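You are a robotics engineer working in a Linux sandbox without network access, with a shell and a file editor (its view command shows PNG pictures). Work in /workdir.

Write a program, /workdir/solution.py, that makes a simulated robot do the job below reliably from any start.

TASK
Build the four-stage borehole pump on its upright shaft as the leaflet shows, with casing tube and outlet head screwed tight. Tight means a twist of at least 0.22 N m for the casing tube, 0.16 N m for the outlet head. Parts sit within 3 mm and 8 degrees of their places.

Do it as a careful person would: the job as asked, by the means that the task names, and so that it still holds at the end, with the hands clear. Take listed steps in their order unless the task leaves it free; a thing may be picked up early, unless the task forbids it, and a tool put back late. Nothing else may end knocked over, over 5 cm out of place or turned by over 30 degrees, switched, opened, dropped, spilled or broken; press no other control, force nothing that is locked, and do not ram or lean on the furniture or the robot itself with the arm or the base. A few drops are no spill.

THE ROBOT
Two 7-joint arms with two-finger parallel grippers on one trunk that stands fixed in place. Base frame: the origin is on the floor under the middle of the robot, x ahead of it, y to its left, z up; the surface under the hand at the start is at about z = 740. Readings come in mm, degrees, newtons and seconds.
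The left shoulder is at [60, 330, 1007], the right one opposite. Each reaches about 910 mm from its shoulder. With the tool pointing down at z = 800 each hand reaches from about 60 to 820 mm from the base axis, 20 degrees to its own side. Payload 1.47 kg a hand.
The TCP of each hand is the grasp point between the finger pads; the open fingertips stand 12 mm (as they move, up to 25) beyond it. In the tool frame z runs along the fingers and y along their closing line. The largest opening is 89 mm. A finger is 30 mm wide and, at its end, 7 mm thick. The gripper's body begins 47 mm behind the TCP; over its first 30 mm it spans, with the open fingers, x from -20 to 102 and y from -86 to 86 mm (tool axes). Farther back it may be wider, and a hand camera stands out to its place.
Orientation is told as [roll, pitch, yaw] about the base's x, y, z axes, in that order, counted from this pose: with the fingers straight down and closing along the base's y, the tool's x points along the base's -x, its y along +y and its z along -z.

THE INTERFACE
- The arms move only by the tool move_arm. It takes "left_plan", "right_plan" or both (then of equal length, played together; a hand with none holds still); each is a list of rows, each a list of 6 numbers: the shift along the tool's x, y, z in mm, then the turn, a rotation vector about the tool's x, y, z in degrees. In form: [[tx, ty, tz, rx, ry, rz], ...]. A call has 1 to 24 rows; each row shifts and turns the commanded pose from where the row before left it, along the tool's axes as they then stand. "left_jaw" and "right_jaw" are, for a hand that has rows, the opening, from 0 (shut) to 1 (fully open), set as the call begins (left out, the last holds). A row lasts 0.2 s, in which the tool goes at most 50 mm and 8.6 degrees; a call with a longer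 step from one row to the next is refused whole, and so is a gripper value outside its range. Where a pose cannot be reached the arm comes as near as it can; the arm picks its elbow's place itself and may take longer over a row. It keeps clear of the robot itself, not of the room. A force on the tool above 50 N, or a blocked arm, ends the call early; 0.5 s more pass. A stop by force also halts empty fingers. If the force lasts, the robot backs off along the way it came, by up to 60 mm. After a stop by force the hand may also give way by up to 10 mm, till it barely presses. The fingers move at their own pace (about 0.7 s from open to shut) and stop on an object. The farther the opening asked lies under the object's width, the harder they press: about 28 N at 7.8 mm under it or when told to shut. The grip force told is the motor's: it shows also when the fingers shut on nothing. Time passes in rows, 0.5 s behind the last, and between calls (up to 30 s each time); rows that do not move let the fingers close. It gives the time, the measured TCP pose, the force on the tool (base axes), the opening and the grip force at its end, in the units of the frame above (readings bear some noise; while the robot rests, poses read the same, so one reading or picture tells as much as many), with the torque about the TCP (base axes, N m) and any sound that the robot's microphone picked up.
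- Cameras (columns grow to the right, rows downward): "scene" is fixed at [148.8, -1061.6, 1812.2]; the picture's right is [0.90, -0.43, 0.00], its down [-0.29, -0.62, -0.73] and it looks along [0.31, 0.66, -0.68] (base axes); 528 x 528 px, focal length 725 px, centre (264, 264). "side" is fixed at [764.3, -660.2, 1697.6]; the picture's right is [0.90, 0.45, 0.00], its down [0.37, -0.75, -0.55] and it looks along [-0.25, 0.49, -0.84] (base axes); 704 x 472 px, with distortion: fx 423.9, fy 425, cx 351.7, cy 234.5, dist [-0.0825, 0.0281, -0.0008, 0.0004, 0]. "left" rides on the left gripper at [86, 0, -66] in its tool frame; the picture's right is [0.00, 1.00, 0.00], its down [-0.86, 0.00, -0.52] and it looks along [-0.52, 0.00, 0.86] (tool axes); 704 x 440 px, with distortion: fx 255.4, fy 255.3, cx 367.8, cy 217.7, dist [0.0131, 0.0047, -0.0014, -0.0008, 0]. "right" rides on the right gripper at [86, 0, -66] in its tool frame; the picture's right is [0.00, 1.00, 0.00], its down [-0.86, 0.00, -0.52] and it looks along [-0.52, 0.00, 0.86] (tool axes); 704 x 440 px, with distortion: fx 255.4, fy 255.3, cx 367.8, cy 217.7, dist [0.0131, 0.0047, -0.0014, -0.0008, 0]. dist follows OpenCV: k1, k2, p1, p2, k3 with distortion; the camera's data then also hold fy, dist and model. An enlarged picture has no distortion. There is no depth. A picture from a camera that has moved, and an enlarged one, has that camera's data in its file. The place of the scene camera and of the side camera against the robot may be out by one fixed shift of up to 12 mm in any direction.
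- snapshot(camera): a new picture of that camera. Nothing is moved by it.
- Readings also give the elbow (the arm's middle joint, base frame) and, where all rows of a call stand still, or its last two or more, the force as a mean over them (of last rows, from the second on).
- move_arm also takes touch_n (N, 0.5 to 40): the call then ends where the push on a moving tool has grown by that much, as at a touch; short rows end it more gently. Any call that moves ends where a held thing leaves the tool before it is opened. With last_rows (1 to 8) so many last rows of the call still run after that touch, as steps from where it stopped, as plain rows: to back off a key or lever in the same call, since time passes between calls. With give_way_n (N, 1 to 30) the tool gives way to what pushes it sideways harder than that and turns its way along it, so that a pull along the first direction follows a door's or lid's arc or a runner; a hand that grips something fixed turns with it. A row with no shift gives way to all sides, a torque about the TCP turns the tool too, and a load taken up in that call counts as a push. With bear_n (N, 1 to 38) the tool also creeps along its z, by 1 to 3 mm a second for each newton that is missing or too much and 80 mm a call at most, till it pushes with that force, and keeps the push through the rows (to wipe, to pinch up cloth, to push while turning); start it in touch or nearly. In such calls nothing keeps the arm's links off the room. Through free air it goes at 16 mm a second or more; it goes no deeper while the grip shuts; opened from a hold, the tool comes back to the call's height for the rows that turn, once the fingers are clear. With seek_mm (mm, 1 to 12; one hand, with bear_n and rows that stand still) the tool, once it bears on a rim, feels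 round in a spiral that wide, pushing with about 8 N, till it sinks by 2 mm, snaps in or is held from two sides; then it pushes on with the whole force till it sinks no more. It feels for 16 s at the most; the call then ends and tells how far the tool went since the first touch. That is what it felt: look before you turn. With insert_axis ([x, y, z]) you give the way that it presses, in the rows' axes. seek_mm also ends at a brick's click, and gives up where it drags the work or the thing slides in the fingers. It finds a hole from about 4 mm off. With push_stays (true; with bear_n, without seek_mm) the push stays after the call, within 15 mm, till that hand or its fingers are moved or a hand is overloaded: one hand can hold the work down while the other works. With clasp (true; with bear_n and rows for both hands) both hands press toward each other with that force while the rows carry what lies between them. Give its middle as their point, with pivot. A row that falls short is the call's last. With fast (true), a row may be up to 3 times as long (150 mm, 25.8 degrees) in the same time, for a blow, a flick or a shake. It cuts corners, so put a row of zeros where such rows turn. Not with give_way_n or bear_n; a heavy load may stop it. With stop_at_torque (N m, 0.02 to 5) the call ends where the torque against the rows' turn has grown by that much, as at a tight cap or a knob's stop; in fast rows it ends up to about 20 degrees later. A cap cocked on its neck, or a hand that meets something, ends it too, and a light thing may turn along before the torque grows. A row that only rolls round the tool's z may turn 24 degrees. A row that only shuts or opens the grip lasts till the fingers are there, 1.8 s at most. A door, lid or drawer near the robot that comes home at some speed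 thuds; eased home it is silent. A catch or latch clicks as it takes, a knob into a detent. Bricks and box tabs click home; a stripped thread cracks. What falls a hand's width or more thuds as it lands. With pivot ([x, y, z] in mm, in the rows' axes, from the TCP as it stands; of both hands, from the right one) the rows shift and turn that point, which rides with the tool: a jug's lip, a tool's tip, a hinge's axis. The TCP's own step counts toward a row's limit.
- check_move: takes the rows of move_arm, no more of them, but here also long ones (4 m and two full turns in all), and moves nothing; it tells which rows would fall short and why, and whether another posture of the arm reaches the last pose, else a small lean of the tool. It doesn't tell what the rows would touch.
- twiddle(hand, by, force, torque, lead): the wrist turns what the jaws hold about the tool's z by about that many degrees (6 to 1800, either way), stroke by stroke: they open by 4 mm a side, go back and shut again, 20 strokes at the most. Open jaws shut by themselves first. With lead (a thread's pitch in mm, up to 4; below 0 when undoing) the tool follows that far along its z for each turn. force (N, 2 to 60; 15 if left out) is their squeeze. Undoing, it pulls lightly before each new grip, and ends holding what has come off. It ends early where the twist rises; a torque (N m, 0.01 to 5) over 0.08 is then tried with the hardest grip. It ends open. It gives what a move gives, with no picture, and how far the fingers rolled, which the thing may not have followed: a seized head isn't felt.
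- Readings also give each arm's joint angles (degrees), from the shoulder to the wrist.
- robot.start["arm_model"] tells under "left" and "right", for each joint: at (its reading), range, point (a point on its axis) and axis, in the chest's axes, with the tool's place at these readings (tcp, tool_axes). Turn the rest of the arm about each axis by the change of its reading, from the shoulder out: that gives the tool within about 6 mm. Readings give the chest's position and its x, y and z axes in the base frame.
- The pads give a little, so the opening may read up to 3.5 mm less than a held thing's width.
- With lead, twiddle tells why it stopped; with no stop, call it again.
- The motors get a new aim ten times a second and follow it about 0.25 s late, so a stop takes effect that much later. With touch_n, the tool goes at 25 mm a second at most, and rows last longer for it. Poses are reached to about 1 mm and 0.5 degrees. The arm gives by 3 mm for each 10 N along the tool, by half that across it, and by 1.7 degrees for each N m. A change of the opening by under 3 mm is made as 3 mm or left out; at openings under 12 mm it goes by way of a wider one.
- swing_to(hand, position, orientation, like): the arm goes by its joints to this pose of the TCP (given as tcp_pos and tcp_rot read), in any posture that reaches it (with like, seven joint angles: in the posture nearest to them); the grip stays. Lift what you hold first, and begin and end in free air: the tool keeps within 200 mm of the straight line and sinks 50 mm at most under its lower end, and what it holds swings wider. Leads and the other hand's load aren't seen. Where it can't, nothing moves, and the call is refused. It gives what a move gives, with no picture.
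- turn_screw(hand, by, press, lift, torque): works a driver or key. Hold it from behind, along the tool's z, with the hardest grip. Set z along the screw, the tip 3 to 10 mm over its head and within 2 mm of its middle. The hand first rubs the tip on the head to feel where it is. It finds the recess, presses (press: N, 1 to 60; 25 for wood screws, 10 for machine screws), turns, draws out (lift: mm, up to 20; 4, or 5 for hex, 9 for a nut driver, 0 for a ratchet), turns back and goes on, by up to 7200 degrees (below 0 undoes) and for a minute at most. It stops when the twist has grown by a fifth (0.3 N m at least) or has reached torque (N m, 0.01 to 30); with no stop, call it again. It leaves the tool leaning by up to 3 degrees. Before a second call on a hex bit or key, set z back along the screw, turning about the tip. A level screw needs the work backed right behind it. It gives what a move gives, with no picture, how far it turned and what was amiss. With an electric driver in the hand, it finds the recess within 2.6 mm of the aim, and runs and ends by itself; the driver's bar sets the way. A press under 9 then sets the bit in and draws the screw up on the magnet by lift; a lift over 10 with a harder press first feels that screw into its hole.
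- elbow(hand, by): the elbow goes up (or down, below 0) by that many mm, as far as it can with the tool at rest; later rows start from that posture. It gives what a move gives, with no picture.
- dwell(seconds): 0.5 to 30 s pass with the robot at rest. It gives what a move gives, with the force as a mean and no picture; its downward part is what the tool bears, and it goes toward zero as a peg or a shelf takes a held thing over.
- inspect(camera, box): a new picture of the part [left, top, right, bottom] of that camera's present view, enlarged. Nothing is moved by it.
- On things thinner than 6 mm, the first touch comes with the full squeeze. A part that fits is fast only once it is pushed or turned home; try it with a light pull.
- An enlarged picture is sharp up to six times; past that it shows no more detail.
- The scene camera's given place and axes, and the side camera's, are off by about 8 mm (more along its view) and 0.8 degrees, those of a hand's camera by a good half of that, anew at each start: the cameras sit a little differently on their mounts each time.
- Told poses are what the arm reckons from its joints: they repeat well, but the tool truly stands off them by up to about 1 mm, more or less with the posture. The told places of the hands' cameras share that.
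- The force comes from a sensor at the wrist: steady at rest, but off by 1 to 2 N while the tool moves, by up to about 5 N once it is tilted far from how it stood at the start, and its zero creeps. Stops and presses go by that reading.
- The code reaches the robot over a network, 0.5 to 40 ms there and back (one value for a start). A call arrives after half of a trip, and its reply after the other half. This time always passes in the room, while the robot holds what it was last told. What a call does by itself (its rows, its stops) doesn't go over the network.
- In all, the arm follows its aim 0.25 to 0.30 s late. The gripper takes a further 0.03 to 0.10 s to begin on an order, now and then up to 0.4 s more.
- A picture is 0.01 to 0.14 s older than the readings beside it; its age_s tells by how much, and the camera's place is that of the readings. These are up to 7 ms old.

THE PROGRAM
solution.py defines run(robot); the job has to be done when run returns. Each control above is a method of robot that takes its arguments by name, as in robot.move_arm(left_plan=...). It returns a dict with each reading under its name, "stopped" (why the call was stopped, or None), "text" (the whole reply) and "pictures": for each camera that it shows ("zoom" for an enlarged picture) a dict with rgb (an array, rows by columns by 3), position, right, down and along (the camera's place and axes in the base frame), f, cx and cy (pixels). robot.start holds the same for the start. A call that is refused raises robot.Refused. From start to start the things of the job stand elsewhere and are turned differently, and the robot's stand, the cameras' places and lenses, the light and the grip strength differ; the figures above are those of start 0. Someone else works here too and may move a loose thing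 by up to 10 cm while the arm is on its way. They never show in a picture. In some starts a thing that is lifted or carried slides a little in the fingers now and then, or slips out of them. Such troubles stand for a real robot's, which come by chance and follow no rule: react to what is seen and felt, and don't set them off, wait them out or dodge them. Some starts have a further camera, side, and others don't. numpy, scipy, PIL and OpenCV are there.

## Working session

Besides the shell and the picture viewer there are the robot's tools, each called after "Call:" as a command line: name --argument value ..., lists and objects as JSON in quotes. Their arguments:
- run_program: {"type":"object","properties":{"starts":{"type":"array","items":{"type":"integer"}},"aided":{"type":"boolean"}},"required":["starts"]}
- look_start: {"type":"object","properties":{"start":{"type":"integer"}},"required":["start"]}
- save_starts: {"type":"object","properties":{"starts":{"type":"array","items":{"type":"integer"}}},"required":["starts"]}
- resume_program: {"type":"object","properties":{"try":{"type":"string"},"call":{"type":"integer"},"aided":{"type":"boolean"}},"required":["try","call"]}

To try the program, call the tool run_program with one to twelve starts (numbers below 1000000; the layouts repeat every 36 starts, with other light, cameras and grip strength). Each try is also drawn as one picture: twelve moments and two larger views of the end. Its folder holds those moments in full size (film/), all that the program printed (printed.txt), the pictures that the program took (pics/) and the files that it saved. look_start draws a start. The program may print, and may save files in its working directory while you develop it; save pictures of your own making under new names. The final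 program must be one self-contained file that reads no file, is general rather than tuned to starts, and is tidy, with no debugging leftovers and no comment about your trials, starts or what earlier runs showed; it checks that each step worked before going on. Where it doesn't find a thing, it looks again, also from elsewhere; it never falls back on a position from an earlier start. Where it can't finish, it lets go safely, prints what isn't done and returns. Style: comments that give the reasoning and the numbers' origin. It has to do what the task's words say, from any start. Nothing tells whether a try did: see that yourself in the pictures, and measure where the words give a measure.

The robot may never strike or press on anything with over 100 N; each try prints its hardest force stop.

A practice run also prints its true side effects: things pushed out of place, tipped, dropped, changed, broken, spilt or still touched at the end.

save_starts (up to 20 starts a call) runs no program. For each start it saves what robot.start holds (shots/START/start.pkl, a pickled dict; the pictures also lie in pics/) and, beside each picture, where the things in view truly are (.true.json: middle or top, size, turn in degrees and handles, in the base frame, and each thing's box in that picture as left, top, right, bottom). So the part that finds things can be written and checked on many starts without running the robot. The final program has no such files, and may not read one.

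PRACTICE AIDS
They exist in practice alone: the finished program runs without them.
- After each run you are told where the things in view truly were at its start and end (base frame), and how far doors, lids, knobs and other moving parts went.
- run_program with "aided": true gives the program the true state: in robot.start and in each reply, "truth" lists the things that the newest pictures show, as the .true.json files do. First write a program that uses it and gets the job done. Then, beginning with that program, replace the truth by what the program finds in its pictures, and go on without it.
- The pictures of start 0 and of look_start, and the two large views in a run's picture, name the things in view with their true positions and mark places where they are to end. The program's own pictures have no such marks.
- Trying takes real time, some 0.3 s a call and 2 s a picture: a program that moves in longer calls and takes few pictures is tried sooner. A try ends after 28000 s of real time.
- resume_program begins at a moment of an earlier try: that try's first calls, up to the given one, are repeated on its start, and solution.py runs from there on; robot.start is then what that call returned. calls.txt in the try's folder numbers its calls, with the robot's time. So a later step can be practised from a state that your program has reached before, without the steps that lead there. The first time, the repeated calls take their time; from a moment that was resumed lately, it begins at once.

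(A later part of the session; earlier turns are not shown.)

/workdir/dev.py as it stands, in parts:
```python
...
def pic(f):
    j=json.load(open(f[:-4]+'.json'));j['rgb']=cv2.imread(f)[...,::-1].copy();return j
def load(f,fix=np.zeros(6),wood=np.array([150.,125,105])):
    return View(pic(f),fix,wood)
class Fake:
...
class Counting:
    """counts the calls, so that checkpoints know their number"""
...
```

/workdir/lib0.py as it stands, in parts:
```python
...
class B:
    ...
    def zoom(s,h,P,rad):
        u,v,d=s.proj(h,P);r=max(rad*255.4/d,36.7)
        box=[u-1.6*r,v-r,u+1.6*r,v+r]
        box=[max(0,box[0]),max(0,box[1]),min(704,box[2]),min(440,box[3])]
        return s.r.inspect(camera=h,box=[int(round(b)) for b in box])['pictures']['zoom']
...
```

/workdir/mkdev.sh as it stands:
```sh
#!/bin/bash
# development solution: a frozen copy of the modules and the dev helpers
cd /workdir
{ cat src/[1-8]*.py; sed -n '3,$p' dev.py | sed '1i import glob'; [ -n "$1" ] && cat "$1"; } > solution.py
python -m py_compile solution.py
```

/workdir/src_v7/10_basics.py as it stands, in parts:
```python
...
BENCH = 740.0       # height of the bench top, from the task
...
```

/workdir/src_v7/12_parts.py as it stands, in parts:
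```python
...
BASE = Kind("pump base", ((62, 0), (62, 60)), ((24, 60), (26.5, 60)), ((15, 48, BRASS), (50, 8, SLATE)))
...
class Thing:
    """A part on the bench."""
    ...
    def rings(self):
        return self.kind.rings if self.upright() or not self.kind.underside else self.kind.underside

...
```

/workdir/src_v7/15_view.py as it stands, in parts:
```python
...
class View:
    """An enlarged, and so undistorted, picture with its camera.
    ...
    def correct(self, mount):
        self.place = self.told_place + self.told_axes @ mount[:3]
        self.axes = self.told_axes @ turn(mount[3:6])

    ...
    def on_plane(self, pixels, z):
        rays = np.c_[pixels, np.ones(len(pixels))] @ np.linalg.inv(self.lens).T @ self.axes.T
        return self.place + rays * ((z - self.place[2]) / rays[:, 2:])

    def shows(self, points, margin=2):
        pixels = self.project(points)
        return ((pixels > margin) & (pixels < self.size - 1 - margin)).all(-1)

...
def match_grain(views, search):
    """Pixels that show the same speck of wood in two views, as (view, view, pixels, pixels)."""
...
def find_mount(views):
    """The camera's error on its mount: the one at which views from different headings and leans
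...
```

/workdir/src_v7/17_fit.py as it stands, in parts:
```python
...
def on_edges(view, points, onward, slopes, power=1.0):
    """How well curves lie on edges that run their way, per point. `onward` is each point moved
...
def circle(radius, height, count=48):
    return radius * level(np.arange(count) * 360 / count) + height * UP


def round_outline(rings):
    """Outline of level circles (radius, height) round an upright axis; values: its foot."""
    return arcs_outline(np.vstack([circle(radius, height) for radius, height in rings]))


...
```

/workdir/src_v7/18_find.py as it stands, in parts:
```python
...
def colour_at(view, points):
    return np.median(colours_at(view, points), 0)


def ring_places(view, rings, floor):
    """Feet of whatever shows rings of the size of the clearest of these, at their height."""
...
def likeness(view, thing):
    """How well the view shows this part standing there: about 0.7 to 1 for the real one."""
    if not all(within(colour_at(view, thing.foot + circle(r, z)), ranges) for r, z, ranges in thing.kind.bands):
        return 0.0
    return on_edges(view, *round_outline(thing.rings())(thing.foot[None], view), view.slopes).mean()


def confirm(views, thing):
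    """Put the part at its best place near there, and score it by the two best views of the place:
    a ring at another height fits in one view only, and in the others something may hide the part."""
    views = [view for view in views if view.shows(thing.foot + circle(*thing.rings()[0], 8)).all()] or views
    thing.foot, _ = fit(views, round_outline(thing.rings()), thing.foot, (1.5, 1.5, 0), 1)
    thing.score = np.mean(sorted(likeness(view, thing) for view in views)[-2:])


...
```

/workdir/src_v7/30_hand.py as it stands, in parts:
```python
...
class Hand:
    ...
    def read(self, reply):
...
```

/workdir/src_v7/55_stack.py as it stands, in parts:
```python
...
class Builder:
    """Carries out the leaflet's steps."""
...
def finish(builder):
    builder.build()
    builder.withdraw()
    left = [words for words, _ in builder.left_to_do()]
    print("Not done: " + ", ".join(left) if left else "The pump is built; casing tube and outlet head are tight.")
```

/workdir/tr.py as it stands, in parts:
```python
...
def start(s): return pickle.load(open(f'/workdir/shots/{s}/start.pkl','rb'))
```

View /workdir/runs/069_start94/film.png

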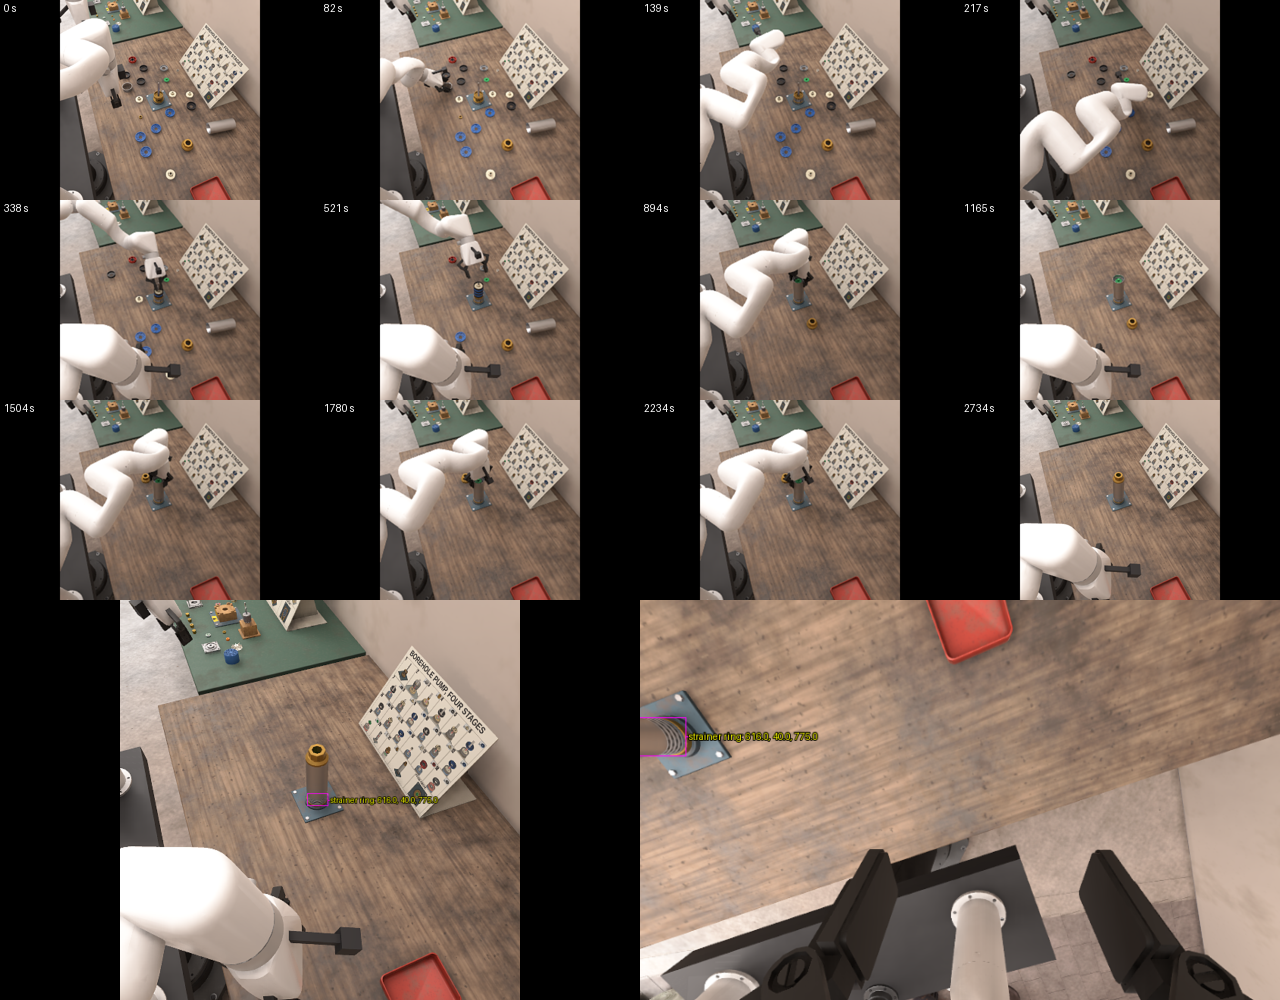

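```bash
cd /workdir; ls runs/069_start94 runs/069_start94/pics | head -30; ls runs/069_start94/pics | wc -l; grep -n twiddle runs/069_start94/calls.txt; cat src/15_view* src/18_find*
```

```text
runs/069_start94:
calls.txt
film
film.png
pics
printed.txt
solution.py

runs/069_start94/pics:
000_left.json
000_left.png
000_right.json
000_right.png
000_scene.json
000_scene.png
000_side.json
000_side.png
006_zoom.json
006_zoom.png
008_zoom.json
008_zoom.png
011_zoom.json
011_zoom.png
013_zoom.json
013_zoom.png
016_zoom.json
016_zoom.png
018_zoom.json
018_zoom.png
022_zoom.json
738
462:462 752.5 s twiddle
463:463 779.1 s twiddle
495:495 894.1 s twiddle
496:496 943.6 s twiddle
742:742 1364.1 s twiddle
743:743 1391.1 s twiddle
771:771 1504.1 s twiddle
772:772 1561.7 s twiddle
867:867 1753.3 s twiddle
868:868 1780.2 s twiddle
898:898 1892.3 s twiddle
899:899 1958.2 s twiddle
900:900 2009.6 s twiddle
993:993 2206.7 s twiddle
994:994 2233.7 s twiddle
1023:1023 2342.4 s twiddle
1024:1024 2378.4 s twiddle
1099:1099 2574.6 s twiddle
1100:1100 2609.2 s twiddle
1123:1123 2692.0 s twiddle
1124:1124 2728.0 s twiddle


# ------------------------------------------------------------------ pictures

class View:
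    """An enlarged, and so undistorted, picture with its camera.

    `mount` corrects the camera's told place (mm) and axes (degrees). `wood` is the bench's
    colour to this camera: colours are judged against it, which takes out light and colour cast."""

    def __init__(self, picture, mount, wood):
        self.rgb = picture["rgb"]
        self.tone = np.log((self.rgb + 10.0) / (wood + 10.0)).astype(np.float32)
        self.size = np.array(self.rgb.shape[1::-1])
        self.told_place = np.array(picture["position"], float)
        axes = np.array([picture["right"], picture["down"], picture["along"]], float).T
        self.told_axes = Rotation.from_matrix(axes).as_matrix()
        # The told centre counts from the corner of a pixel, array indices from its middle.
        self.lens = np.array([[picture["f"], 0, picture["cx"] - 0.5],
                              [0, picture["f"], picture["cy"] - 0.5], [0, 0, 1]])
        self.slopes = edge_tensor(self.tone)
        self.correct(mount)

    def correct(self, mount):
        self.place = self.told_place + self.told_axes @ mount[:3]
        self.axes = self.told_axes @ turn(mount[3:6])

    def project(self, points):
        local = (np.asarray(points, float) - self.place) @ self.axes @ self.lens.T
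        return local[..., :2] / np.maximum(local[..., 2:], 1e-3)

    def on_plane(self, pixels, z):
        rays = np.c_[pixels, np.ones(len(pixels))] @ np.linalg.inv(self.lens).T @ self.axes.T
        return self.place + rays * ((z - self.place[2]) / rays[:, 2:])

    def shows(self, points, margin=2):
        pixels = self.project(points)
        return ((pixels > margin) & (pixels < self.size - 1 - margin)).all(-1)

    def pixel_size(self, point):
        """Millimetres to a pixel at that point."""
        return (point - self.place) @ self.axes[:, 2] / self.lens[0, 0]

    def plan(self, corner, shape, z, scale=1.0):
        """The level plane at height z redrawn as a map (columns along x, rows along y, `scale`
        mm to a pixel), and the part of that map which the picture covers."""
        steps = np.column_stack([[scale, 0, 0], [0, scale, 0], at_height(corner, z) - self.place])
        matrix, flags = self.lens @ self.axes.T @ steps, cv2.INTER_LINEAR | cv2.WARP_INVERSE_MAP
        shrink = scale * self.lens[0, 0] / (self.place[2] - z)
        tone = cv2.GaussianBlur(self.tone, (0, 0), shrink / 2.5) if shrink > 1.5 else self.tone
        size = (int(shape[0]), int(shape[1]))
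        seen = cv2.warpPerspective(np.full(tone.shape[:2], 255, np.uint8), matrix, size, flags=flags)
        return cv2.warpPerspective(tone, matrix, size, flags=flags, borderMode=cv2.BORDER_REPLICATE), seen == 255


def edge_tensor(tone):
    """For each pixel the squared slope of the colours: as a vector at twice the slope's angle,
    so that dark-to-light and light-to-dark edges are alike, and as its whole size."""
    # The wood's grain and shadows are mostly in lightness, so changes of hue weigh more.
    smooth = cv2.GaussianBlur(colour(tone) * np.float32([1.5, 2, 2]), (0, 0), 0.8)
    dx, dy = (cv2.Sobel(smooth, cv2.CV_32F, *order, scale=1 / 8) for order in ((1, 0), (0, 1)))
    xx, yy, xy = (cv2.transform(product, np.ones((1, 3))) for product in (dx * dx, dy * dy, dx * dy))
    return cv2.GaussianBlur(np.dstack([xx - yy, 2 * xy, xx + yy]), (0, 0), 0.6)


def sample(image, pixels):
    """Bilinear values of an image at an array of pixels."""
    flat = pixels.reshape(-1, pixels.shape[-2], 2).astype(np.float32)
    values = cv2.remap(image, flat, None, cv2.INTER_LINEAR, borderMode=cv2.BORDER_REPLICATE)
    return values.reshape(pixels.shape[:-1] + image.shape[2:])


def colour(tone):
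    """Lightness, red over green and blue over green of a tone, all as logarithms against wood."""
    return np.stack([tone.mean(-1), tone[..., 0] - tone[..., 1], tone[..., 2] - tone[..., 1]], -1)


def is_wood(tone):
    return (np.abs(colour(cv2.GaussianBlur(tone, (0, 0), 1.5))) < [0.5, 0.1, 0.14]).all(-1)


# --------------------------------------------------------------- calibration

# Corners of what is mapped: the bench within reach, and the robot's own dark stand, which is
# level with the bench and so near to it that a part can roll across.
FIELD = np.array([[-130.0, -700.0], [960.0, 620.0]])
STAND_WIDTH = 930.0
BENCH_FRONT = 250.0     # the bench's front edge is no farther ahead than this


def match_grain(views, search):
    """Pixels that show the same speck of wood in two views, as (view, view, pixels, pixels)."""
    half, scale = 12, 0.8                     # patches of 20 mm
    reach = half + int(search / scale)
    maps, pairs = [], []
    for view in views:
        tone, seen = view.plan(FIELD[0], (FIELD[1] - FIELD[0]) / scale, BENCH, scale)
        grain = cv2.GaussianBlur(tone.mean(2), (0, 0), 1) - cv2.GaussianBlur(tone.mean(2), (0, 0), 5)
        bare = cv2.erode((is_wood(tone) & seen).astype(np.uint8), np.ones((2 * half + 7,) * 2), borderValue=0)
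        bare[:reach] = bare[-reach:] = bare[:, :reach] = bare[:, -reach:] = 0
        maps.append((grain, bare))
    for a, b in itertools.combinations(range(len(views)), 2):
        specks = cv2.goodFeaturesToTrack(maps[a][0], 60, 0.05, half, mask=maps[a][1] & maps[b][1], blockSize=9)
        found = []
        for x, y in np.reshape([] if specks is None else specks, (-1, 2)).astype(int):
            likeness = cv2.matchTemplate(maps[b][0][y - reach:y + reach + 1, x - reach:x + reach + 1],
                                         maps[a][0][y - half:y + half + 1, x - half:x + half + 1],
                                         cv2.TM_CCOEFF_NORMED)
            _, best, _, (u, v) = cv2.minMaxLoc(likeness)
            if best > 0.8 and 0 < min(u, v) and max(u, v) < len(likeness) - 1:
                offset = summit(likeness[v - 1:v + 2, u - 1:u + 2])
                if np.abs(offset).max() < 1:
                    found.append([[x, y], np.array([x + u, y + v]) + half - reach + offset])
        if len(found) > 3:
            points = np.insert(FIELD[0] + scale * np.array(found), 2, BENCH, -1)
            pairs.append((views[a], views[b], views[a].project(points[:, 0]), views[b].project(points[:, 1])))
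    return pairs


def summit(w):
    """Where the paraboloid through 3 by 3 values has its top, from their middle."""
    twist = (w[2, 2] + w[0, 0] - w[0, 2] - w[2, 0]) / 4
    bend = np.array([[w[1, 2] + w[1, 0] - 2 * w[1, 1], twist], [twist, w[2, 1] + w[0, 1] - 2 * w[1, 1]]])
    return -np.linalg.pinv(bend) @ [w[1, 2] - w[1, 0], w[2, 1] - w[0, 1]] / 2


def find_mount(views):
    """The camera's error on its mount: the one at which views from different headings and leans
    agree on where the wood's specks are. The views are corrected by it. Also returns the median
    disagreement that is left, in mm."""
    def misses(mount):
        for view in views:
            view.correct(mount)
        apart = [(a.on_plane(in_a, BENCH) - b.on_plane(in_b, BENCH))[:, :2].ravel() for a, b, in_a, in_b in pairs]
        return np.concatenate(apart + [mount / [50, 50, 50, 5, 5, 5]])

    mount = np.zeros(6)
    for search in (20, 4):                    # the told mount can put a speck 15 mm off
        pairs = match_grain(views, search)
        mount = least_squares(misses, mount, loss="soft_l1", f_scale=0.3).x
    left = np.abs(misses(mount))
    return mount, np.median(left) if len(left) > 200 else np.inf


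# -------------------------------------------------------------- finding things

def within(colours, ranges):
    return ((colours > np.array(ranges)[:, 0]) & (colours < np.array(ranges)[:, 1])).all(-1)


def colours_at(view, points):
    return colour(sample(view.tone, view.project(points)[None])[0])


def colour_at(view, points):
    return np.median(colours_at(view, points), 0)


def ring_places(view, rings, floor):
    """Feet of whatever shows rings of the size of the clearest of these, at their height."""
    height = rings[0][1]
    covered = view.on_plane(np.array([[0, 0], [1, 0], [0, 1], [1, 1]]) * view.size, floor + height)[:, :2]
    low, high = np.maximum(covered.min(0), FIELD[0]), np.minimum(covered.max(0), FIELD[1])
    if (high - low).min() < 20:
        return []
    tone, seen = view.plan(low, high - low, floor + height)
    slopes = edge_tensor(tone)
    slopes *= (seen / (slopes[..., 2] + FAINT_EDGE ** 2))[..., None]
    y, x = np.mgrid[-32:33, -32:33]
    pattern = sum(np.exp(-2 * (np.hypot(x, y) - r) ** 2) / r for r, z in rings if abs(z - height) < 1)
    pattern, twice = pattern / pattern.sum(), 2 * np.arctan2(y, x)
    score = (cv2.filter2D(slopes[..., 0], -1, pattern * np.cos(twice))
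             + cv2.filter2D(slopes[..., 1], -1, pattern * np.sin(twice)))
    rows, columns = np.nonzero((score > 0.4) & (score == maximum_filter(score, 15)))
    return [at_height(low + place, floor) for place in zip(columns, rows)]


def likeness(view, thing):
    """How well the view shows this part standing there: about 0.7 to 1 for the real one."""
    if not all(within(colour_at(view, thing.foot + circle(r, z)), ranges) for r, z, ranges in thing.kind.bands):
        return 0.0
    return on_edges(view, *round_outline(thing.rings())(thing.foot[None], view), view.slopes).mean()


def confirm(views, thing):
    """Put the part at its best place near there, and score it by the two best views of the place:
    a ring at another height fits in one view only, and in the others something may hide the part."""
    views = [view for view in views if view.shows(thing.foot + circle(*thing.rings()[0], 8)).all()] or views
    thing.foot, _ = fit(views, round_outline(thing.rings()), thing.foot, (1.5, 1.5, 0), 1)
    thing.score = np.mean(sorted(likeness(view, thing) for view in views)[-2:])


def find_standing(views, kinds, floor=BENCH):
    """The parts that stand, upright or upside down, on the bench or the plate in these views."""
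    sightings = []
    for kind, view in itertools.product(kinds, views):
        for rings, axis in ((kind.rings, UP), (kind.underside, -UP)):
            for foot in ring_places(view, rings, floor) if rings else ():
                thing, ground = Thing(kind, foot, axis), colour_at(view, foot + circle(kind.radius + 7, 0))
                # What is round it tells a part from a picture on the leaflet.
                real = kind is BASE or any(within(ground, tone) for tone in (WOOD, SLATE, BLACK))
                if real and likeness(view, thing) > 0.5:
                    confirm(views, thing)
                    sightings.append(thing)
    things = []
    # Large parts go first, since their hubs and holes can look like small parts.
    for sighting in sorted(sightings, key=lambda s: (s.kind.radius < 10, -s.score)):
        if sighting.score > 0.55 and all(
                np.linalg.norm(sighting.foot - other.foot) > sighting.kind.radius + other.kind.radius - 6
                for other in things if other.kind is not BASE):
            things.append(sighting)
    return things


def colour_map(views, ranges, z=BENCH):
    """On a map of the field with 2 mm cells, the share of the views that show this colour."""
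    plans = [view.plan(FIELD[0], (FIELD[1] - FIELD[0]) / 2, z, 2.0) for view in views]
    votes = sum(within(colour(tone), ranges) & seen for tone, seen in plans)
    return votes / np.maximum(sum(seen for _, seen in plans), 1)


def patches(mask, fill, least):
    """The connected patches of such a map as lists of points, the largest first. Gaps under
    `fill` mm are closed, and what is narrower than `least` mm is left out."""
    mask = mask.astype(np.uint8)
    for operation, size in ((cv2.MORPH_CLOSE, fill), (cv2.MORPH_OPEN, least)):
        disc = cv2.getStructuringElement(cv2.MORPH_ELLIPSE, (int(size / 4) * 2 + 1,) * 2)
        mask = cv2.morphologyEx(mask, operation, disc)
    count, labels = cv2.connectedComponents(mask)
    return sorted((FIELD[0] + 2.0 * np.argwhere(labels.T == label) for label in range(1, count)), key=len, reverse=True)


def find_leaflet(views, axis):
    """The middle of the leaflet's foot and the heading in which it leans away, or None. It stands
    behind the pump. On a map of the bench, its paper begins along its foot in every view."""
    paper = FIELD[0] + 2.0 * np.argwhere(colour_map(views, WHITE).T > 0.3)
    paper = paper[paper[:, 0] > axis[0]]

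    def sharpest_start(heading):
        depths = np.sort(paper @ level(heading)[:2])
        lines = np.arange(axis[0], FIELD[1, 0], 1.0)
        before, at, behind = (np.searchsorted(depths, lines + offset) for offset in (-10, 0, 10))
        rise = behind - 2 * at + before
        return rise.max(), lines[rise.argmax()], heading
    cells, depth, heading = max(sharpest_start(heading) for heading in np.arange(-30.0, 30.0, 0.5))
    if 4 * cells < 10 * LEAFLET_WIDTH / 3:
        return None
    # The margin along the foot bears no print, and so shows the whole width.
    along = paper[np.abs(paper @ level(heading)[:2] - depth - 6) < 4] @ level(heading + 90)[:2]
    middle = max(np.arange(-400.0, 400.0, 2), key=lambda middle: np.sum(np.abs(along - middle) < LEAFLET_WIDTH / 2))
    note("  leaflet", cells)
    return depth * level(heading) + middle * level(heading + 90) + BENCH * UP, heading


def find_plate(views, axis):
    """Blocks for the pump's square plate, which is turned as its four white bolts are."""
    ring = axis + circle(71, 8, 360)
    white = sum(within(colours_at(view, ring), WHITE) * view.shows(ring) for view in views)
    diagonal = np.angle(white @ np.exp(4j * np.radians(np.arange(360))), deg=True) / 4
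    return [block(axis, PLATE_HEIGHT, 0, PLATE_WIDTH, PLATE_WIDTH, diagonal + 45)] + [
        block(axis + 71 * level(diagonal + quarter), 9, 6) for quarter in (0, 90, 180, 270)]


def find_trays(views):
    """Blocks for red things that are much larger than the spider."""
    boxes = [cv2.minAreaRect(points.astype(np.float32))
             for points in patches(colour_map(views, RED, BENCH + 20) > 0.5, 20, 70)]
    return [block(middle, 35, 3, *size, heading) for middle, size, heading in boxes if middle[0] > BENCH_FRONT]


def find_traces(views, kind, room):
    """Places on the bench or the plate that have this kind's colour and about its size, and are
    none of the things in the room. The sharpest come first: stains and shadows have soft edges."""
    (small, large), z = sorted((kind.radius, kind.height / 2)), BENCH + kind.core()
    mask = colour_map(views, kind.side, z) > 0.45
    mask[mask] = room.gaps(np.insert(FIELD[0] + 2.0 * np.argwhere(mask)[:, ::-1], 2, BENCH + 10, 1), 0) > 3
    traces = []
    for points in patches(mask, 6, small / 2):
        foot = at_height(points.mean(0), BENCH)
        # The leaflet's white margin spills over its foot on the map.
        free = Room([], room.leaflet).gaps(foot, 0.7 * small) > 0
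        supported = foot[0] > BENCH_FRONT or abs(foot[1]) < STAND_WIDTH / 2
        if free and supported and 0.2 * small < len(points) / large < 3 * large:
            disc = np.vstack([at_height(foot, z) + circle(radius, 0) for radius in np.linspace(2, large + 3, 12)])
            sharpness = np.median([np.sqrt(sample(view.slopes[..., 2], view.project(disc))).mean()
                                   for view in views if view.shows(at_height(foot, z))] or 0)
            traces.append((-sharpness, foot + PLATE_HEIGHT * UP * (room.gaps(foot + UP, 0) < 0)))
    note("  traces", kind.name, len(traces), *[np.r_[f, -100 * s] for s, f in sorted(traces, key=lambda trace: trace[0])[:8]])
    return [foot for _, foot in sorted(traces, key=lambda trace: trace[0])[:20]]


def find_lying(views, kind, traces):
    """The likeliest fallen part of this kind at these places, or None."""
    things, reach = [], max(kind.radius / 2, 6)
    for foot in traces:
        showing = [view for view in views if view.shows(foot + circle(kind.radius, kind.radius, 8)).any()]
        rough, _ = max((fit(showing, lying_outline(kind), (*foot, heading), (reach, reach, 0, 15), 2)
                        for heading in range(0, 180 if kind.ends_alike() else 360, 30)), key=lambda result: result[1])
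        thing = fit_lying(showing, kind, rough[:3], rough[3], reach / 3)
        # From a shadow, the fit can stray to another part of much the same shape.
        core = thing.foot + circle(kind.core() / 3, kind.core())
        tones = [colour_at(view, core) for view in showing if view.shows(core).all()]
        if kind is TUBE or tones and within(np.array(tones), kind.side).mean() > 0.3:
            things.append(thing)
    note("  lying", kind.name, *[np.r_[t.foot[:2], bearing(t.axis), t.score] for t in sorted(things, key=lambda t: -t.score)[:2]])
    return max((thing for thing in things if thing.score > 0.48), key=lambda thing: thing.score, default=None)


def fit_lying(views, kind, foot, heading, reach):
    """A fallen part, within `reach` of there and turned so little that its outline stays as near."""
    swing = min(15, np.degrees(reach / np.hypot(kind.radius, kind.height / 2)))
    values, score = fit(views, lying_outline(kind), (*foot, heading), (reach, reach, 0, swing))
    return Thing(kind, values[:3], kind.toppled(values[3]), score, not kind.ends_alike())
```

```bash
cd /workdir; cat > e12.py <<'EOF'

def run(robot):
    robot=Counting(robot);b=Builder(robot)
    short=np.linalg.norm(np.array(robot.start['right_tcp_pos'])-Fake(9).start['right_tcp_pos'])<np.linalg.norm(np.array(robot.start['right_tcp_pos'])-Fake(22).start['right_tcp_pos'])
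    class Stop(BaseException): pass
    if short:
        def fit(): raise Stop
        b.fit=fit
    t=b.take_off
    def take_off():
        try: t()
        except Setback as why:
            print(why); raise Stop
        raise Stop
    b.take_off=take_off
    try: finish(b)
    except Stop: pass
EOF
./mkdev.sh e12.py; python - <<'EOF'
import json
for s in (81,94):
    print(json.load(open(f'/workdir/runs/069_start{s}/pics/000_right.json'))['position'])
for s in (9,22):
    import pickle; print(pickle.load(open(f'/workdir/shots/{s}/start.pkl','rb'))['pictures']['right']['position'])
EOF
ls runs/069_start81/pics/*zoom.png | head -40 | tr '\n' ' '
```

```text
[282.7, -131.3, 1207.4]
[286.5, -120.4, 1167.9]
[ 278.3 -141.4 1153.7]
[ 291.7 -100.  1153.5]
runs/069_start81/pics/006_zoom.png runs/069_start81/pics/009_zoom.png runs/069_start81/pics/011_zoom.png runs/069_start81/pics/014_zoom.png runs/069_start81/pics/016_zoom.png runs/069_start81/pics/019_zoom.png runs/069_start81/pics/023_zoom.png runs/069_start81/pics/025_zoom.png runs/069_start81/pics/028_zoom.png runs/069_start81/pics/030_zoom.png runs/069_start81/pics/033_zoom.png runs/069_start81/pics/035_zoom.png runs/069_start81/pics/039_zoom.png runs/069_start81/pics/041_zoom.png runs/069_start81/pics/043_zoom.png runs/069_start81/pics/046_zoom.png runs/069_start81/pics/048_zoom.png runs/069_start81/pics/050_zoom.png runs/069_start81/pics/054_zoom.png runs/069_start81/pics/056_zoom.png runs/069_start81/pics/058_zoom.png runs/069_start81/pics/061_zoom.png runs/069_start81/pics/063_zoom.png runs/069_start81/pics/065_zoom.png runs/069_start81/pics/069_zoom.png runs/069_start81/pics/071_zoom.png runs/069_start81/pics/074_zoom.png runs/069_start81/pics/076_zoom.png runs/069_start81/pics/080_zoom.png runs/069_start81/pics/082_zoom.png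 runs/069_start81/pics/084_zoom.png runs/069_start81/pics/086_zoom.png runs/069_start81/pics/092_zoom.png runs/069_start81/pics/094_zoom.png runs/069_start81/pics/097_zoom.png runs/069_start81/pics/099_zoom.png runs/069_start81/pics/101_zoom.png runs/069_start81/pics/104_zoom.png runs/069_start81/pics/108_zoom.png runs/069_start81/pics/110_zoom.png 
```

```bash
cd /workdir; python - <<'EOF'
import cv2,glob,numpy as np
fs=sorted(glob.glob('runs/069_start81/pics/*zoom.png'))[:12]
ims=[cv2.resize(cv2.imread(f),(420,300)) for f in fs]
cv2.imwrite('v/a.png',np.vstack([np.hstack(ims[i:i+4]) for i in (0,4,8)]))
EOF
```

```text
(no output)
```

View /workdir/v/a.png

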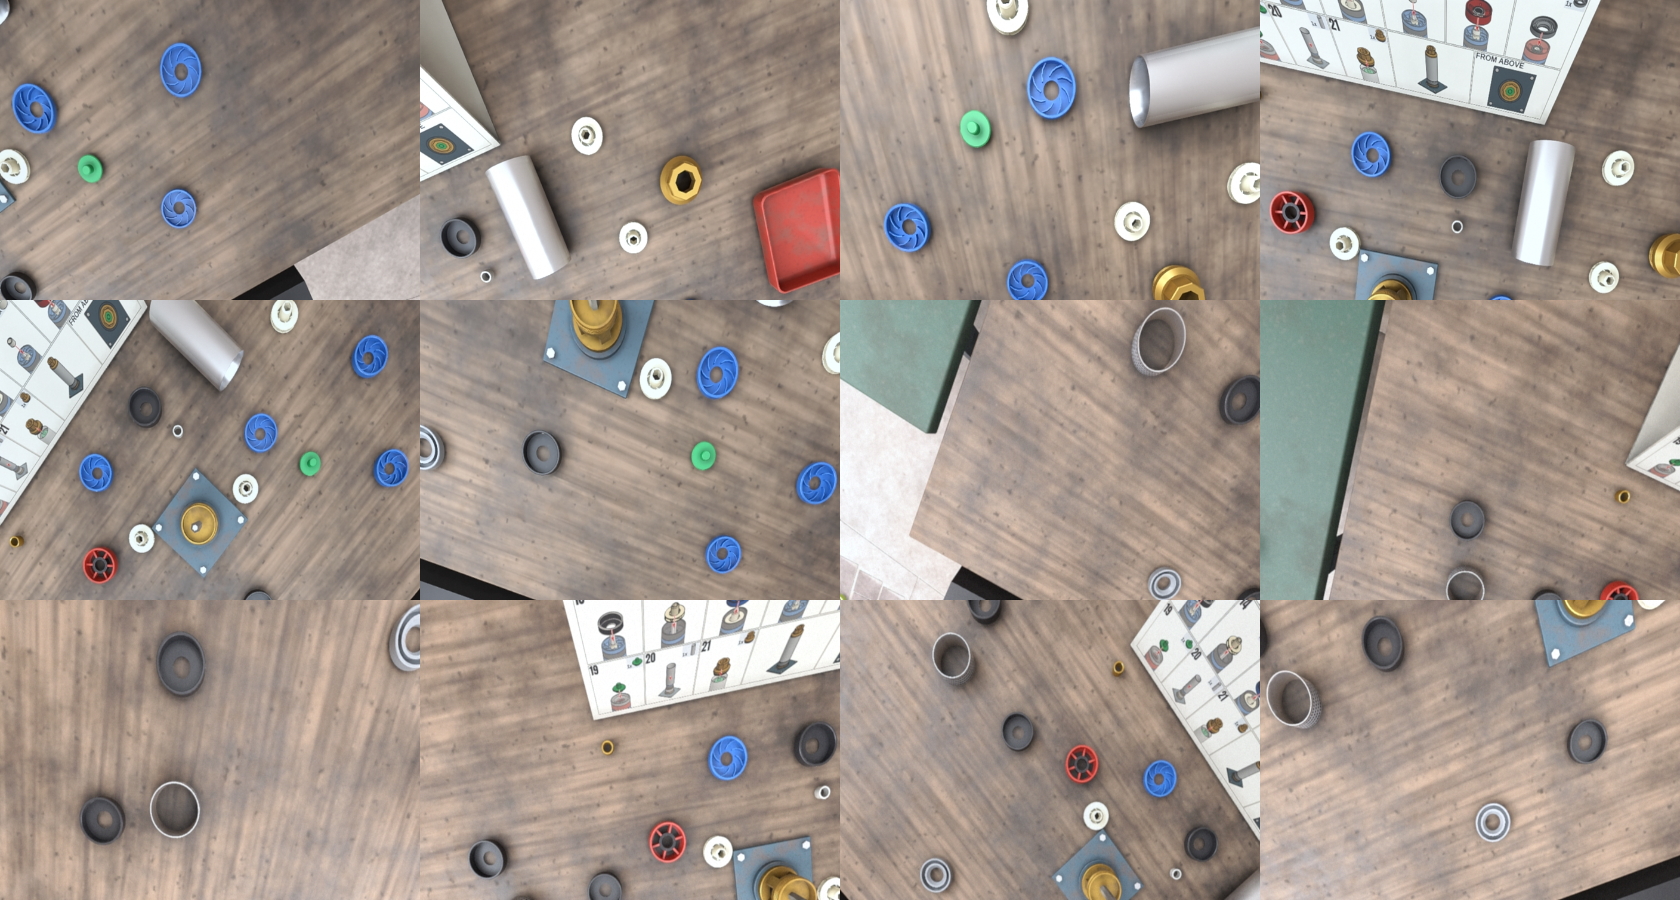

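```bash
cd /workdir; cat > t19.py <<'EOF'
exec(open("dev.py").read())
import sys
d=sys.argv[1];n=int(sys.argv[2])
fs=sorted(glob.glob(d+'/pics/*zoom.png'))[:n]
P=[pic(f) for f in fs]
left=[p['position'][1]>0 if abs(p['position'][1])>75 else None for p in P]
views=[]
for hand,idx in (('right',range(6)),('left',range(6,12))):
    ps=[P[i] for i in idx]
    wood = np.median(np.vstack([p["rgb"].reshape(-1, 3) for p in ps]), 0)
    vs=[View(p,np.zeros(6),wood) for p in ps]
    m,e=find_mount(vs);print(hand,m,e,wood);views+=vs
for i,v in enumerate(views):
    for foot in ring_places(v,BASE.rings,BENCH):
        t=Thing(BASE,foot)
        l=likeness(v,t)
        if l>0 or np.linalg.norm(foot[:2]-eval(sys.argv[3]))<10:
            print(i,foot,l,[colour_at(v,foot+circle(r,z)) for r,z,_ in BASE.bands]);confirm(views,t);print('   ',t.foot,t.score)
            for j,w in enumerate(views):
                if w.shows(t.foot + circle(*t.rings()[0], 8)).all(): print('     ',j,likeness(w,t),[colour_at(w,t.foot+circle(r,z)) for r,z,_ in BASE.bands],on_edges(w, *round_outline(t.rings())(t.foot[None], w), w.slopes).mean())
EOF
python t19.py runs/069_start81 12 "[565,-60]"
```

```text
right [-2.84 -0.6   6.09  0.29  0.35 -0.1 ] 0.9027986707839659 [152. 139. 129.]
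left [ 4.02 -3.53 -1.96 -0.    0.08  0.03] 0.1591273429809803 [169. 154. 142.]
3 [588.3  -68.18 740.  ] 0.3958438683279704 [array([-0.44,  0.12, -0.43], dtype=float32), array([ 0.  , -0.16,  0.14], dtype=float32)]
    [586.8  -66.68 740.  ] -0.07239028795423681
      4 -0.07239028795423681 [array([-0.13,  0.06, -0.37], dtype=float32), array([-0.07, -0.18,  0.16], dtype=float32)] -0.07239028795423681
4 [566.29 -59.64 740.  ] 0.9117210271508168 [array([ 0.07,  0.08, -0.45], dtype=float32), array([ 0.  , -0.24,  0.18], dtype=float32)]
    [565.79 -58.64 740.  ] 0.903443589495179
      4 0.903443589495179 [array([ 0.07,  0.08, -0.45], dtype=float32), array([ 0.  , -0.23,  0.18], dtype=float32)] 0.903443589495179
5 [548.41 -67.97 740.  ] 0.5254905784691698 [array([-0.12,  0.1 , -0.48], dtype=float32), array([-0.05, -0.17,  0.14], dtype=float32)]
    [549.91 -66.47 740.  ] 0.09759183086706728
      4 0.09759183086706728 [array([-0.07,  0.06, -0.33], dtype=float32), array([-0.04, -0.26,  0.18], dtype=float32)] 0.09759183086706728
9 [567.69 -62.14 740.  ] 0.4129621972255104 [array([-0.05,  0.11, -0.42], dtype=float32), array([-0.08, -0.15,  0.14], dtype=float32)]
    [566.69 -60.64 740.  ] 0.9078419588671384
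      4 0.9078419588671384 [array([ 0.06,  0.08, -0.44], dtype=float32), array([ 0.  , -0.23,  0.18], dtype=float32)] 0.9078419588671384
10 [567.88 -60.4  740.  ] 0.5300331477151331 [array([-0.12,  0.11, -0.49], dtype=float32), array([-0.15, -0.16,  0.15], dtype=float32)]
    [566.38 -58.9  740.  ] 0.9058214372058383
      4 0.9058214372058383 [array([ 0.07,  0.08, -0.45], dtype=float32), array([ 0.  , -0.23,  0.17], dtype=float32)] 0.9058214372058383
10 [567.88 -45.4  740.  ] 0.43714481352091955 [array([-0.26,  0.12, -0.51], dtype=float32), array([-0.17, -0.14,  0.14], dtype=float32)]
    [567.88 -46.9  740.  ] 0.3351316105833023
      4 0.22139116532212624 [array([ 0.05,  0.07, -0.46], dtype=float32), array([-0.02, -0.23,  0.18], dtype=float32)] 0.22139116532212624
```

```bash
cd /workdir; cat > t20.py <<'EOF'
exec(open("dev.py").read())
import sys
d=sys.argv[1]
fs=sorted(glob.glob(d+'/pics/*zoom.png'))
ps=[pic(fs[i]) for i in eval(sys.argv[2])]
print([np.round(p['position']) for p in ps])
wood = np.median(np.vstack([p["rgb"].reshape(-1, 3) for p in ps]), 0)
views=[View(p,np.zeros(6),wood) for p in ps]
def misses(mount):
    for view in views: view.correct(mount)
    apart = [(a.on_plane(in_a, BENCH) - b.on_plane(in_b, BENCH))[:, :2].ravel() for a, b, in_a, in_b in pairs]
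    return np.concatenate(apart + [mount / [50, 50, 50, 5, 5, 5]])
mount=np.zeros(6)
for search in (20,4,4):
    pairs=match_grain(views,search)
    before=[np.median((a.on_plane(in_a, BENCH) - b.on_plane(in_b, BENCH))[:, :2],0) for a,b,in_a,in_b in pairs]
    mount = least_squares(misses, mount, loss="soft_l1", f_scale=0.3).x
    print(search,mount,np.median(np.abs(misses(mount))))
    for (a,b,in_a,in_b),bf in zip(pairs,before):
        e=(a.on_plane(in_a, BENCH) - b.on_plane(in_b, BENCH))[:, :2]
        print('   ',views.index(a),views.index(b),len(e),bf,np.median(e,0),np.median(np.abs(e-np.median(e,0)),0))
EOF
python t20.py runs/069_start81 "range(6)"; python t20.py runs/069_start81 "range(32,38)";python t20.py runs/069_start81 "range(64,70)"; head -40 runs/069_start81/calls.txt | tr '\n' ';'
```

```text
[array([ 431., -420., 1130.]), array([ 741., -400., 1119.]), array([ 560., -300., 1060.]), array([ 722., -149., 1119.]), array([ 560.,  -80., 1179.]), array([ 430., -150., 1130.])]
20 [-2.74 -0.58  6.13  0.29  0.34 -0.1 ] 0.9217843276238966
    0 1 8 [6.17 1.07] [0.17 2.23] [0.12 0.23]
    0 2 60 [1.72 3.14] [0.4  1.31] [0.3  0.23]
    0 3 6 [6.95 5.74] [0.55 1.98] [0.02 0.14]
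    0 4 60 [4.81 3.74] [1.24 1.67] [0.26 0.35]
    0 5 60 [2.43 4.64] [ 1.44 -0.03] [0.25 0.3 ]
    1 2 46 [-4.71  2.76] [ 0.24 -0.05] [0.39 0.24]
    1 3 57 [1.05 4.05] [-0.01  0.07] [0.14 0.15]
    1 4 41 [0.28 2.81] [ 1.76 -0.49] [0.11 0.17]
    1 5 15 [-2.25  2.63] [ 1.82 -2.38] [0.06 0.14]
    2 3 52 [5.55 1.84] [0.05 0.15] [0.19 0.4 ]
    2 4 60 [3.81 0.52] [1.02 0.34] [0.12 0.23]
    2 5 60 [0.86 1.2 ] [ 1.15 -1.37] [0.09 0.23]
    3 4 60 [-0.01 -0.86] [ 2.04 -0.11] [0.24 0.18]
    3 5 20 [-3.05 -1.68] [ 1.43 -2.16] [0.09 0.11]
    4 5 60 [-2.51  0.67] [ 0.13 -1.75] [0.1  0.06]
4 [-2.84 -0.6   6.09  0.29  0.35 -0.1 ] 0.9027987344546773
    0 1 7 [0.2  2.17] [0.22 2.16] [0.12 0.32]
    0 2 60 [0.36 1.32] [0.41 1.33] [0.33 0.24]
    0 3 4 [0.56 1.95] [0.59 1.96] [0.   0.13]
    0 4 60 [1.27 1.68] [1.32 1.71] [0.29 0.31]
    0 5 60 [ 1.44 -0.03] [ 1.46 -0.01] [0.25 0.31]
    1 2 45 [ 0.23 -0.16] [ 0.23 -0.13] [0.39 0.3 ]
    1 3 57 [-0.02  0.08] [-0.02  0.11] [0.14 0.18]
    1 4 40 [ 1.77 -0.51] [ 1.77 -0.47] [0.13 0.17]
    1 5 16 [ 1.81 -2.35] [ 1.78 -2.31] [0.08 0.12]
    2 3 43 [0.04 0.08] [0.06 0.1 ] [0.15 0.27]
    2 4 58 [1.03 0.29] [1.   0.32] [0.14 0.25]
    2 5 60 [ 1.15 -1.36] [ 1.11 -1.34] [0.09 0.21]
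    3 4 56 [ 1.96 -0.14] [ 1.94 -0.12] [0.22 0.18]
    3 5 17 [ 1.44 -2.12] [ 1.4  -2.12] [0.08 0.09]
    4 5 60 [ 0.14 -1.75] [ 0.12 -1.76] [0.1  0.05]
4 [-2.86 -0.6   6.09  0.29  0.35 -0.1 ] 0.9072053117688768
    0 1 7 [0.22 2.15] [0.22 2.15] [0.12 0.32]
    0 2 60 [0.42 1.33] [0.42 1.33] [0.33 0.24]
    0 3 4 [0.59 1.96] [0.59 1.96] [0.   0.13]
    0 4 60 [1.32 1.71] [1.33 1.71] [0.29 0.31]
    0 5 60 [ 1.46 -0.01] [ 1.46 -0.01] [0.25 0.31]
    1 2 44 [ 0.24 -0.12] [ 0.24 -0.11] [0.37 0.29]
    1 3 58 [-0.02  0.11] [-0.02  0.12] [0.14 0.18]
    1 4 40 [ 1.77 -0.46] [ 1.78 -0.46] [0.13 0.17]
    1 5 16 [ 1.78 -2.31] [ 1.77 -2.3 ] [0.08 0.12]
    2 3 42 [0.05 0.07] [0.06 0.07] [0.14 0.25]
    2 4 58 [1.   0.32] [1.01 0.33] [0.14 0.25]
    2 5 60 [ 1.09 -1.36] [ 1.09 -1.35] [0.09 0.21]
    3 4 56 [ 1.94 -0.12] [ 1.95 -0.12] [0.22 0.18]
    3 5 18 [ 1.43 -2.12] [ 1.42 -2.11] [0.05 0.08]
    4 5 60 [ 0.12 -1.76] [ 0.11 -1.76] [0.1  0.06]
[array([ 431., -420., 1129.]), array([ 742., -400., 1119.]), array([ 560., -300., 1060.]), array([ 721., -150., 1120.]), array([ 560.,  -80., 1180.]), array([ 431., -150., 1130.])]
20 [-3.22 -0.13  5.7   0.32  0.38 -0.14] 0.664272064868598
    0 1 14 [5.57 1.24] [0.22 2.57] [0.22 0.57]
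    0 2 60 [1.52 3.06] [0.66 1.95] [0.25 0.16]
    0 3 7 [7.02 5.62] [0.88 2.63] [0.04 0.2 ]
    0 4 59 [4.53 3.57] [0.99 2.11] [0.18 0.21]
    0 5 60 [1.88 4.09] [0.98 0.15] [0.17 0.31]
    1 2 45 [-4.76  2.  ] [ 0.1 -0.2] [0.55 0.33]
    1 3 56 [1.13 3.13] [ 0.04 -0.32] [0.1  0.09]
    1 4 46 [0.27 2.13] [ 1.23 -0.68] [0.13 0.2 ]
    1 5 20 [-2.56  2.04] [ 0.93 -2.69] [0.13 0.1 ]
    2 3 49 [5.67 1.5 ] [ 0.31 -0.03] [0.21 0.38]
    2 4 60 [3.68 0.47] [0.41 0.27] [0.09 0.22]
    2 5 60 [0.53 1.01] [ 0.33 -1.73] [0.07 0.18]
    3 4 60 [-0.26 -0.77] [ 1.35 -0.12] [0.25 0.18]
    3 5 16 [-3.54 -1.84] [ 0.56 -2.37] [0.06 0.12]
    4 5 60 [-2.68  0.58] [-0.04 -2.04] [0.12 0.07]
4 [-3.36 -0.32  5.71  0.29  0.4  -0.13] 0.6922482376856465
    0 1 13 [0.25 2.65] [0.17 2.6 ] [0.18 0.44]
    0 2 60 [0.71 1.95] [0.71 1.88] [0.23 0.17]
    0 3 8 [0.86 2.55] [0.78 2.48] [0.04 0.14]
    0 4 59 [1.03 2.19] [1.06 2.12] [0.22 0.23]
    0 5 60 [0.98 0.12] [0.98 0.08] [0.17 0.27]
    1 2 46 [ 0.03 -0.2 ] [ 0.08 -0.23] [0.57 0.35]
    1 3 54 [ 0.04 -0.32] [ 0.04 -0.33] [0.09 0.08]
    1 4 44 [ 1.25 -0.69] [ 1.31 -0.76] [0.13 0.17]
    1 5 18 [ 0.93 -2.72] [ 0.97 -2.73] [0.1  0.17]
    2 3 45 [ 0.31 -0.09] [ 0.28 -0.06] [0.18 0.31]
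    2 4 59 [0.42 0.29] [0.43 0.3 ] [0.1 0.2]
    2 5 60 [ 0.35 -1.7 ] [ 0.33 -1.69] [0.09 0.17]
    3 4 55 [ 1.35 -0.12] [ 1.39 -0.13] [0.26 0.19]
    3 5 16 [ 0.54 -2.35] [ 0.58 -2.37] [0.04 0.11]
    4 5 60 [-0.05 -2.05] [-0.06 -2.03] [0.1  0.07]
4 [-3.34 -0.29  5.72  0.3   0.4  -0.13] 0.6830755189621698
    0 1 13 [0.16 2.46] [0.16 2.46] [0.18 0.55]
    0 2 60 [0.69 1.88] [0.68 1.88] [0.24 0.17]
    0 3 7 [0.79 2.56] [0.8  2.56] [0.05 0.16]
    0 4 59 [1.02 2.13] [1.02 2.13] [0.19 0.23]
    0 5 60 [0.98 0.1 ] [0.98 0.1 ] [0.18 0.29]
    1 2 45 [ 0.04 -0.22] [ 0.04 -0.23] [0.61 0.35]
    1 3 53 [ 0.04 -0.33] [ 0.04 -0.33] [0.09 0.08]
    1 4 43 [ 1.31 -0.75] [ 1.31 -0.75] [0.12 0.18]
    1 5 18 [ 0.96 -2.73] [ 0.97 -2.73] [0.1  0.17]
    2 3 45 [ 0.33 -0.03] [ 0.33 -0.03] [0.18 0.32]
    2 4 59 [0.42 0.3 ] [0.42 0.31] [0.1  0.19]
    2 5 60 [ 0.35 -1.7 ] [ 0.35 -1.7 ] [0.08 0.17]
    3 4 56 [ 1.4  -0.15] [ 1.4  -0.14] [0.26 0.17]
    3 5 16 [ 0.59 -2.37] [ 0.58 -2.36] [0.04 0.11]
    4 5 60 [-0.06 -2.03] [-0.05 -2.04] [0.11 0.07]
[array([ 431., -420., 1130.]), array([ 742., -399., 1119.]), array([ 561., -299., 1060.]), array([ 722., -149., 1120.]), array([ 560.,  -79., 1180.]), array([ 431., -150., 1130.])]
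20 [-3.59 -0.25  5.98  0.29  0.41 -0.02] 0.8007722061203424
    0 1 12 [5.93 1.75] [0.13 2.54] [0.12 0.23]
    0 2 60 [1.42 3.03] [0.51 1.64] [0.31 0.19]
    0 3 10 [6.37 5.99] [0.43 2.21] [0.07 0.28]
    0 4 59 [4.42 3.92] [1.36 1.79] [0.28 0.2 ]
    0 5 59 [1.94 4.48] [1.39 0.11] [0.21 0.26]
    1 2 44 [-4.66  1.61] [ 0.25 -0.23] [0.41 0.22]
    1 3 57 [0.86 3.36] [ 0.18 -0.11] [0.09 0.15]
    1 4 38 [0.12 1.75] [ 1.73 -0.68] [0.13 0.14]
    1 5 15 [-2.53  1.87] [ 1.51 -2.33] [0.09 0.07]
    2 3 54 [5.2  2.11] [0.06 0.15] [0.24 0.23]
    2 4 60 [3.63 0.87] [0.82 0.2 ] [0.11 0.14]
    2 5 60 [0.56 1.18] [ 0.84 -1.45] [0.13 0.1 ]
    3 4 60 [ 0.17 -0.93] [ 1.98 -0.1 ] [0.24 0.16]
    3 5 18 [-3.   -1.98] [ 1.17 -2.  ] [0.1  0.14]
    4 5 60 [-2.6   0.39] [ 0.03 -1.68] [0.06 0.07]
4 [-3.72 -0.32  6.    0.28  0.43 -0.02] 0.8099830635412104
    0 1 11 [0.12 2.52] [0.05 2.51] [0.14 0.27]
    0 2 60 [0.52 1.63] [0.53 1.61] [0.28 0.19]
    0 3 7 [0.45 2.23] [0.41 2.22] [0.07 0.27]
    0 4 59 [1.37 1.8 ] [1.39 1.78] [0.27 0.2 ]
    0 5 59 [1.4  0.11] [1.39 0.1 ] [0.21 0.24]
    1 2 41 [ 0.38 -0.25] [ 0.41 -0.25] [0.42 0.24]
    1 3 54 [ 0.16 -0.08] [ 0.14 -0.06] [0.1  0.15]
    1 4 33 [ 1.7  -0.67] [ 1.73 -0.69] [0.12 0.16]
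    1 5 13 [ 1.51 -2.34] [ 1.5  -2.33] [0.08 0.1 ]
    2 3 45 [0.12 0.08] [0.11 0.11] [0.18 0.2 ]
    2 4 59 [0.83 0.2 ] [0.83 0.21] [0.1  0.13]
    2 5 60 [ 0.84 -1.45] [ 0.82 -1.45] [0.14 0.09]
    3 4 56 [ 1.99 -0.1 ] [ 2.01 -0.1 ] [0.26 0.16]
    3 5 19 [ 1.16 -1.96] [ 1.17 -1.96] [0.08 0.13]
    4 5 60 [ 0.03 -1.68] [ 0.01 -1.68] [0.06 0.06]
4 [-3.72 -0.37  5.99  0.28  0.43 -0.02] 0.815745970940327
    0 1 12 [0.07 2.54] [0.06 2.52] [0.08 0.21]
    0 2 60 [0.53 1.61] [0.52 1.6 ] [0.28 0.2 ]
    0 3 7 [0.39 2.21] [0.39 2.2 ] [0.06 0.28]
    0 4 59 [1.39 1.78] [1.39 1.75] [0.26 0.18]
    0 5 59 [1.4 0.1] [1.4  0.09] [0.21 0.25]
    1 2 41 [ 0.42 -0.25] [ 0.42 -0.25] [0.41 0.24]
    1 3 54 [ 0.14 -0.07] [ 0.15 -0.07] [0.1  0.15]
    1 4 32 [ 1.73 -0.69] [ 1.75 -0.7 ] [0.13 0.16]
    1 5 13 [ 1.5  -2.33] [ 1.52 -2.33] [0.08 0.1 ]
    2 3 45 [0.11 0.11] [0.11 0.12] [0.19 0.21]
    2 4 59 [0.83 0.21] [0.85 0.21] [0.11 0.13]
    2 5 60 [ 0.82 -1.45] [ 0.83 -1.44] [0.14 0.09]
    3 4 56 [ 2.02 -0.1 ] [ 2.02 -0.1 ] [0.26 0.16]
    3 5 18 [ 1.16 -1.96] [ 1.17 -1.96] [0.07 0.12]
    4 5 60 [ 0.01 -1.68] [ 0.01 -1.68] [0.06 0.06]
1 0.8 s move_arm;2 1.6 s move_arm;3 5.1 s swing_to;4 9.0 s swing_to;5 9.1 s inspect;6 11.0 s swing_to;7 11.0 s inspect;8 14.1 s swing_to;9 14.1 s inspect;10 17.0 s swing_to;11 17.0 s inspect;12 19.5 s swing_to;13 19.5 s inspect;14 22.0 s swing_to;15 22.0 s inspect;16 29.0 s swing_to;17 30.3 s swing_to;18 30.3 s inspect;19 33.0 s swing_to;20 33.0 s inspect;21 36.9 s swing_to;22 36.9 s inspect;23 39.8 s swing_to;24 39.8 s inspect;25 42.3 s swing_to;26 42.3 s inspect;27 44.9 s swing_to;28 44.9 s inspect;29 51.6 s swing_to;30 53.0 s swing_to;31 53.0 s inspect;32 54.9 s swing_to;33 54.9 s inspect;34 56.6 s swing_to;35 56.6 s inspect;36 58.3 s swing_to;37 58.3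 s inspect;38 60.0 s swing_to;39 60.0 s inspect;40 61.5 s swing_to;
```

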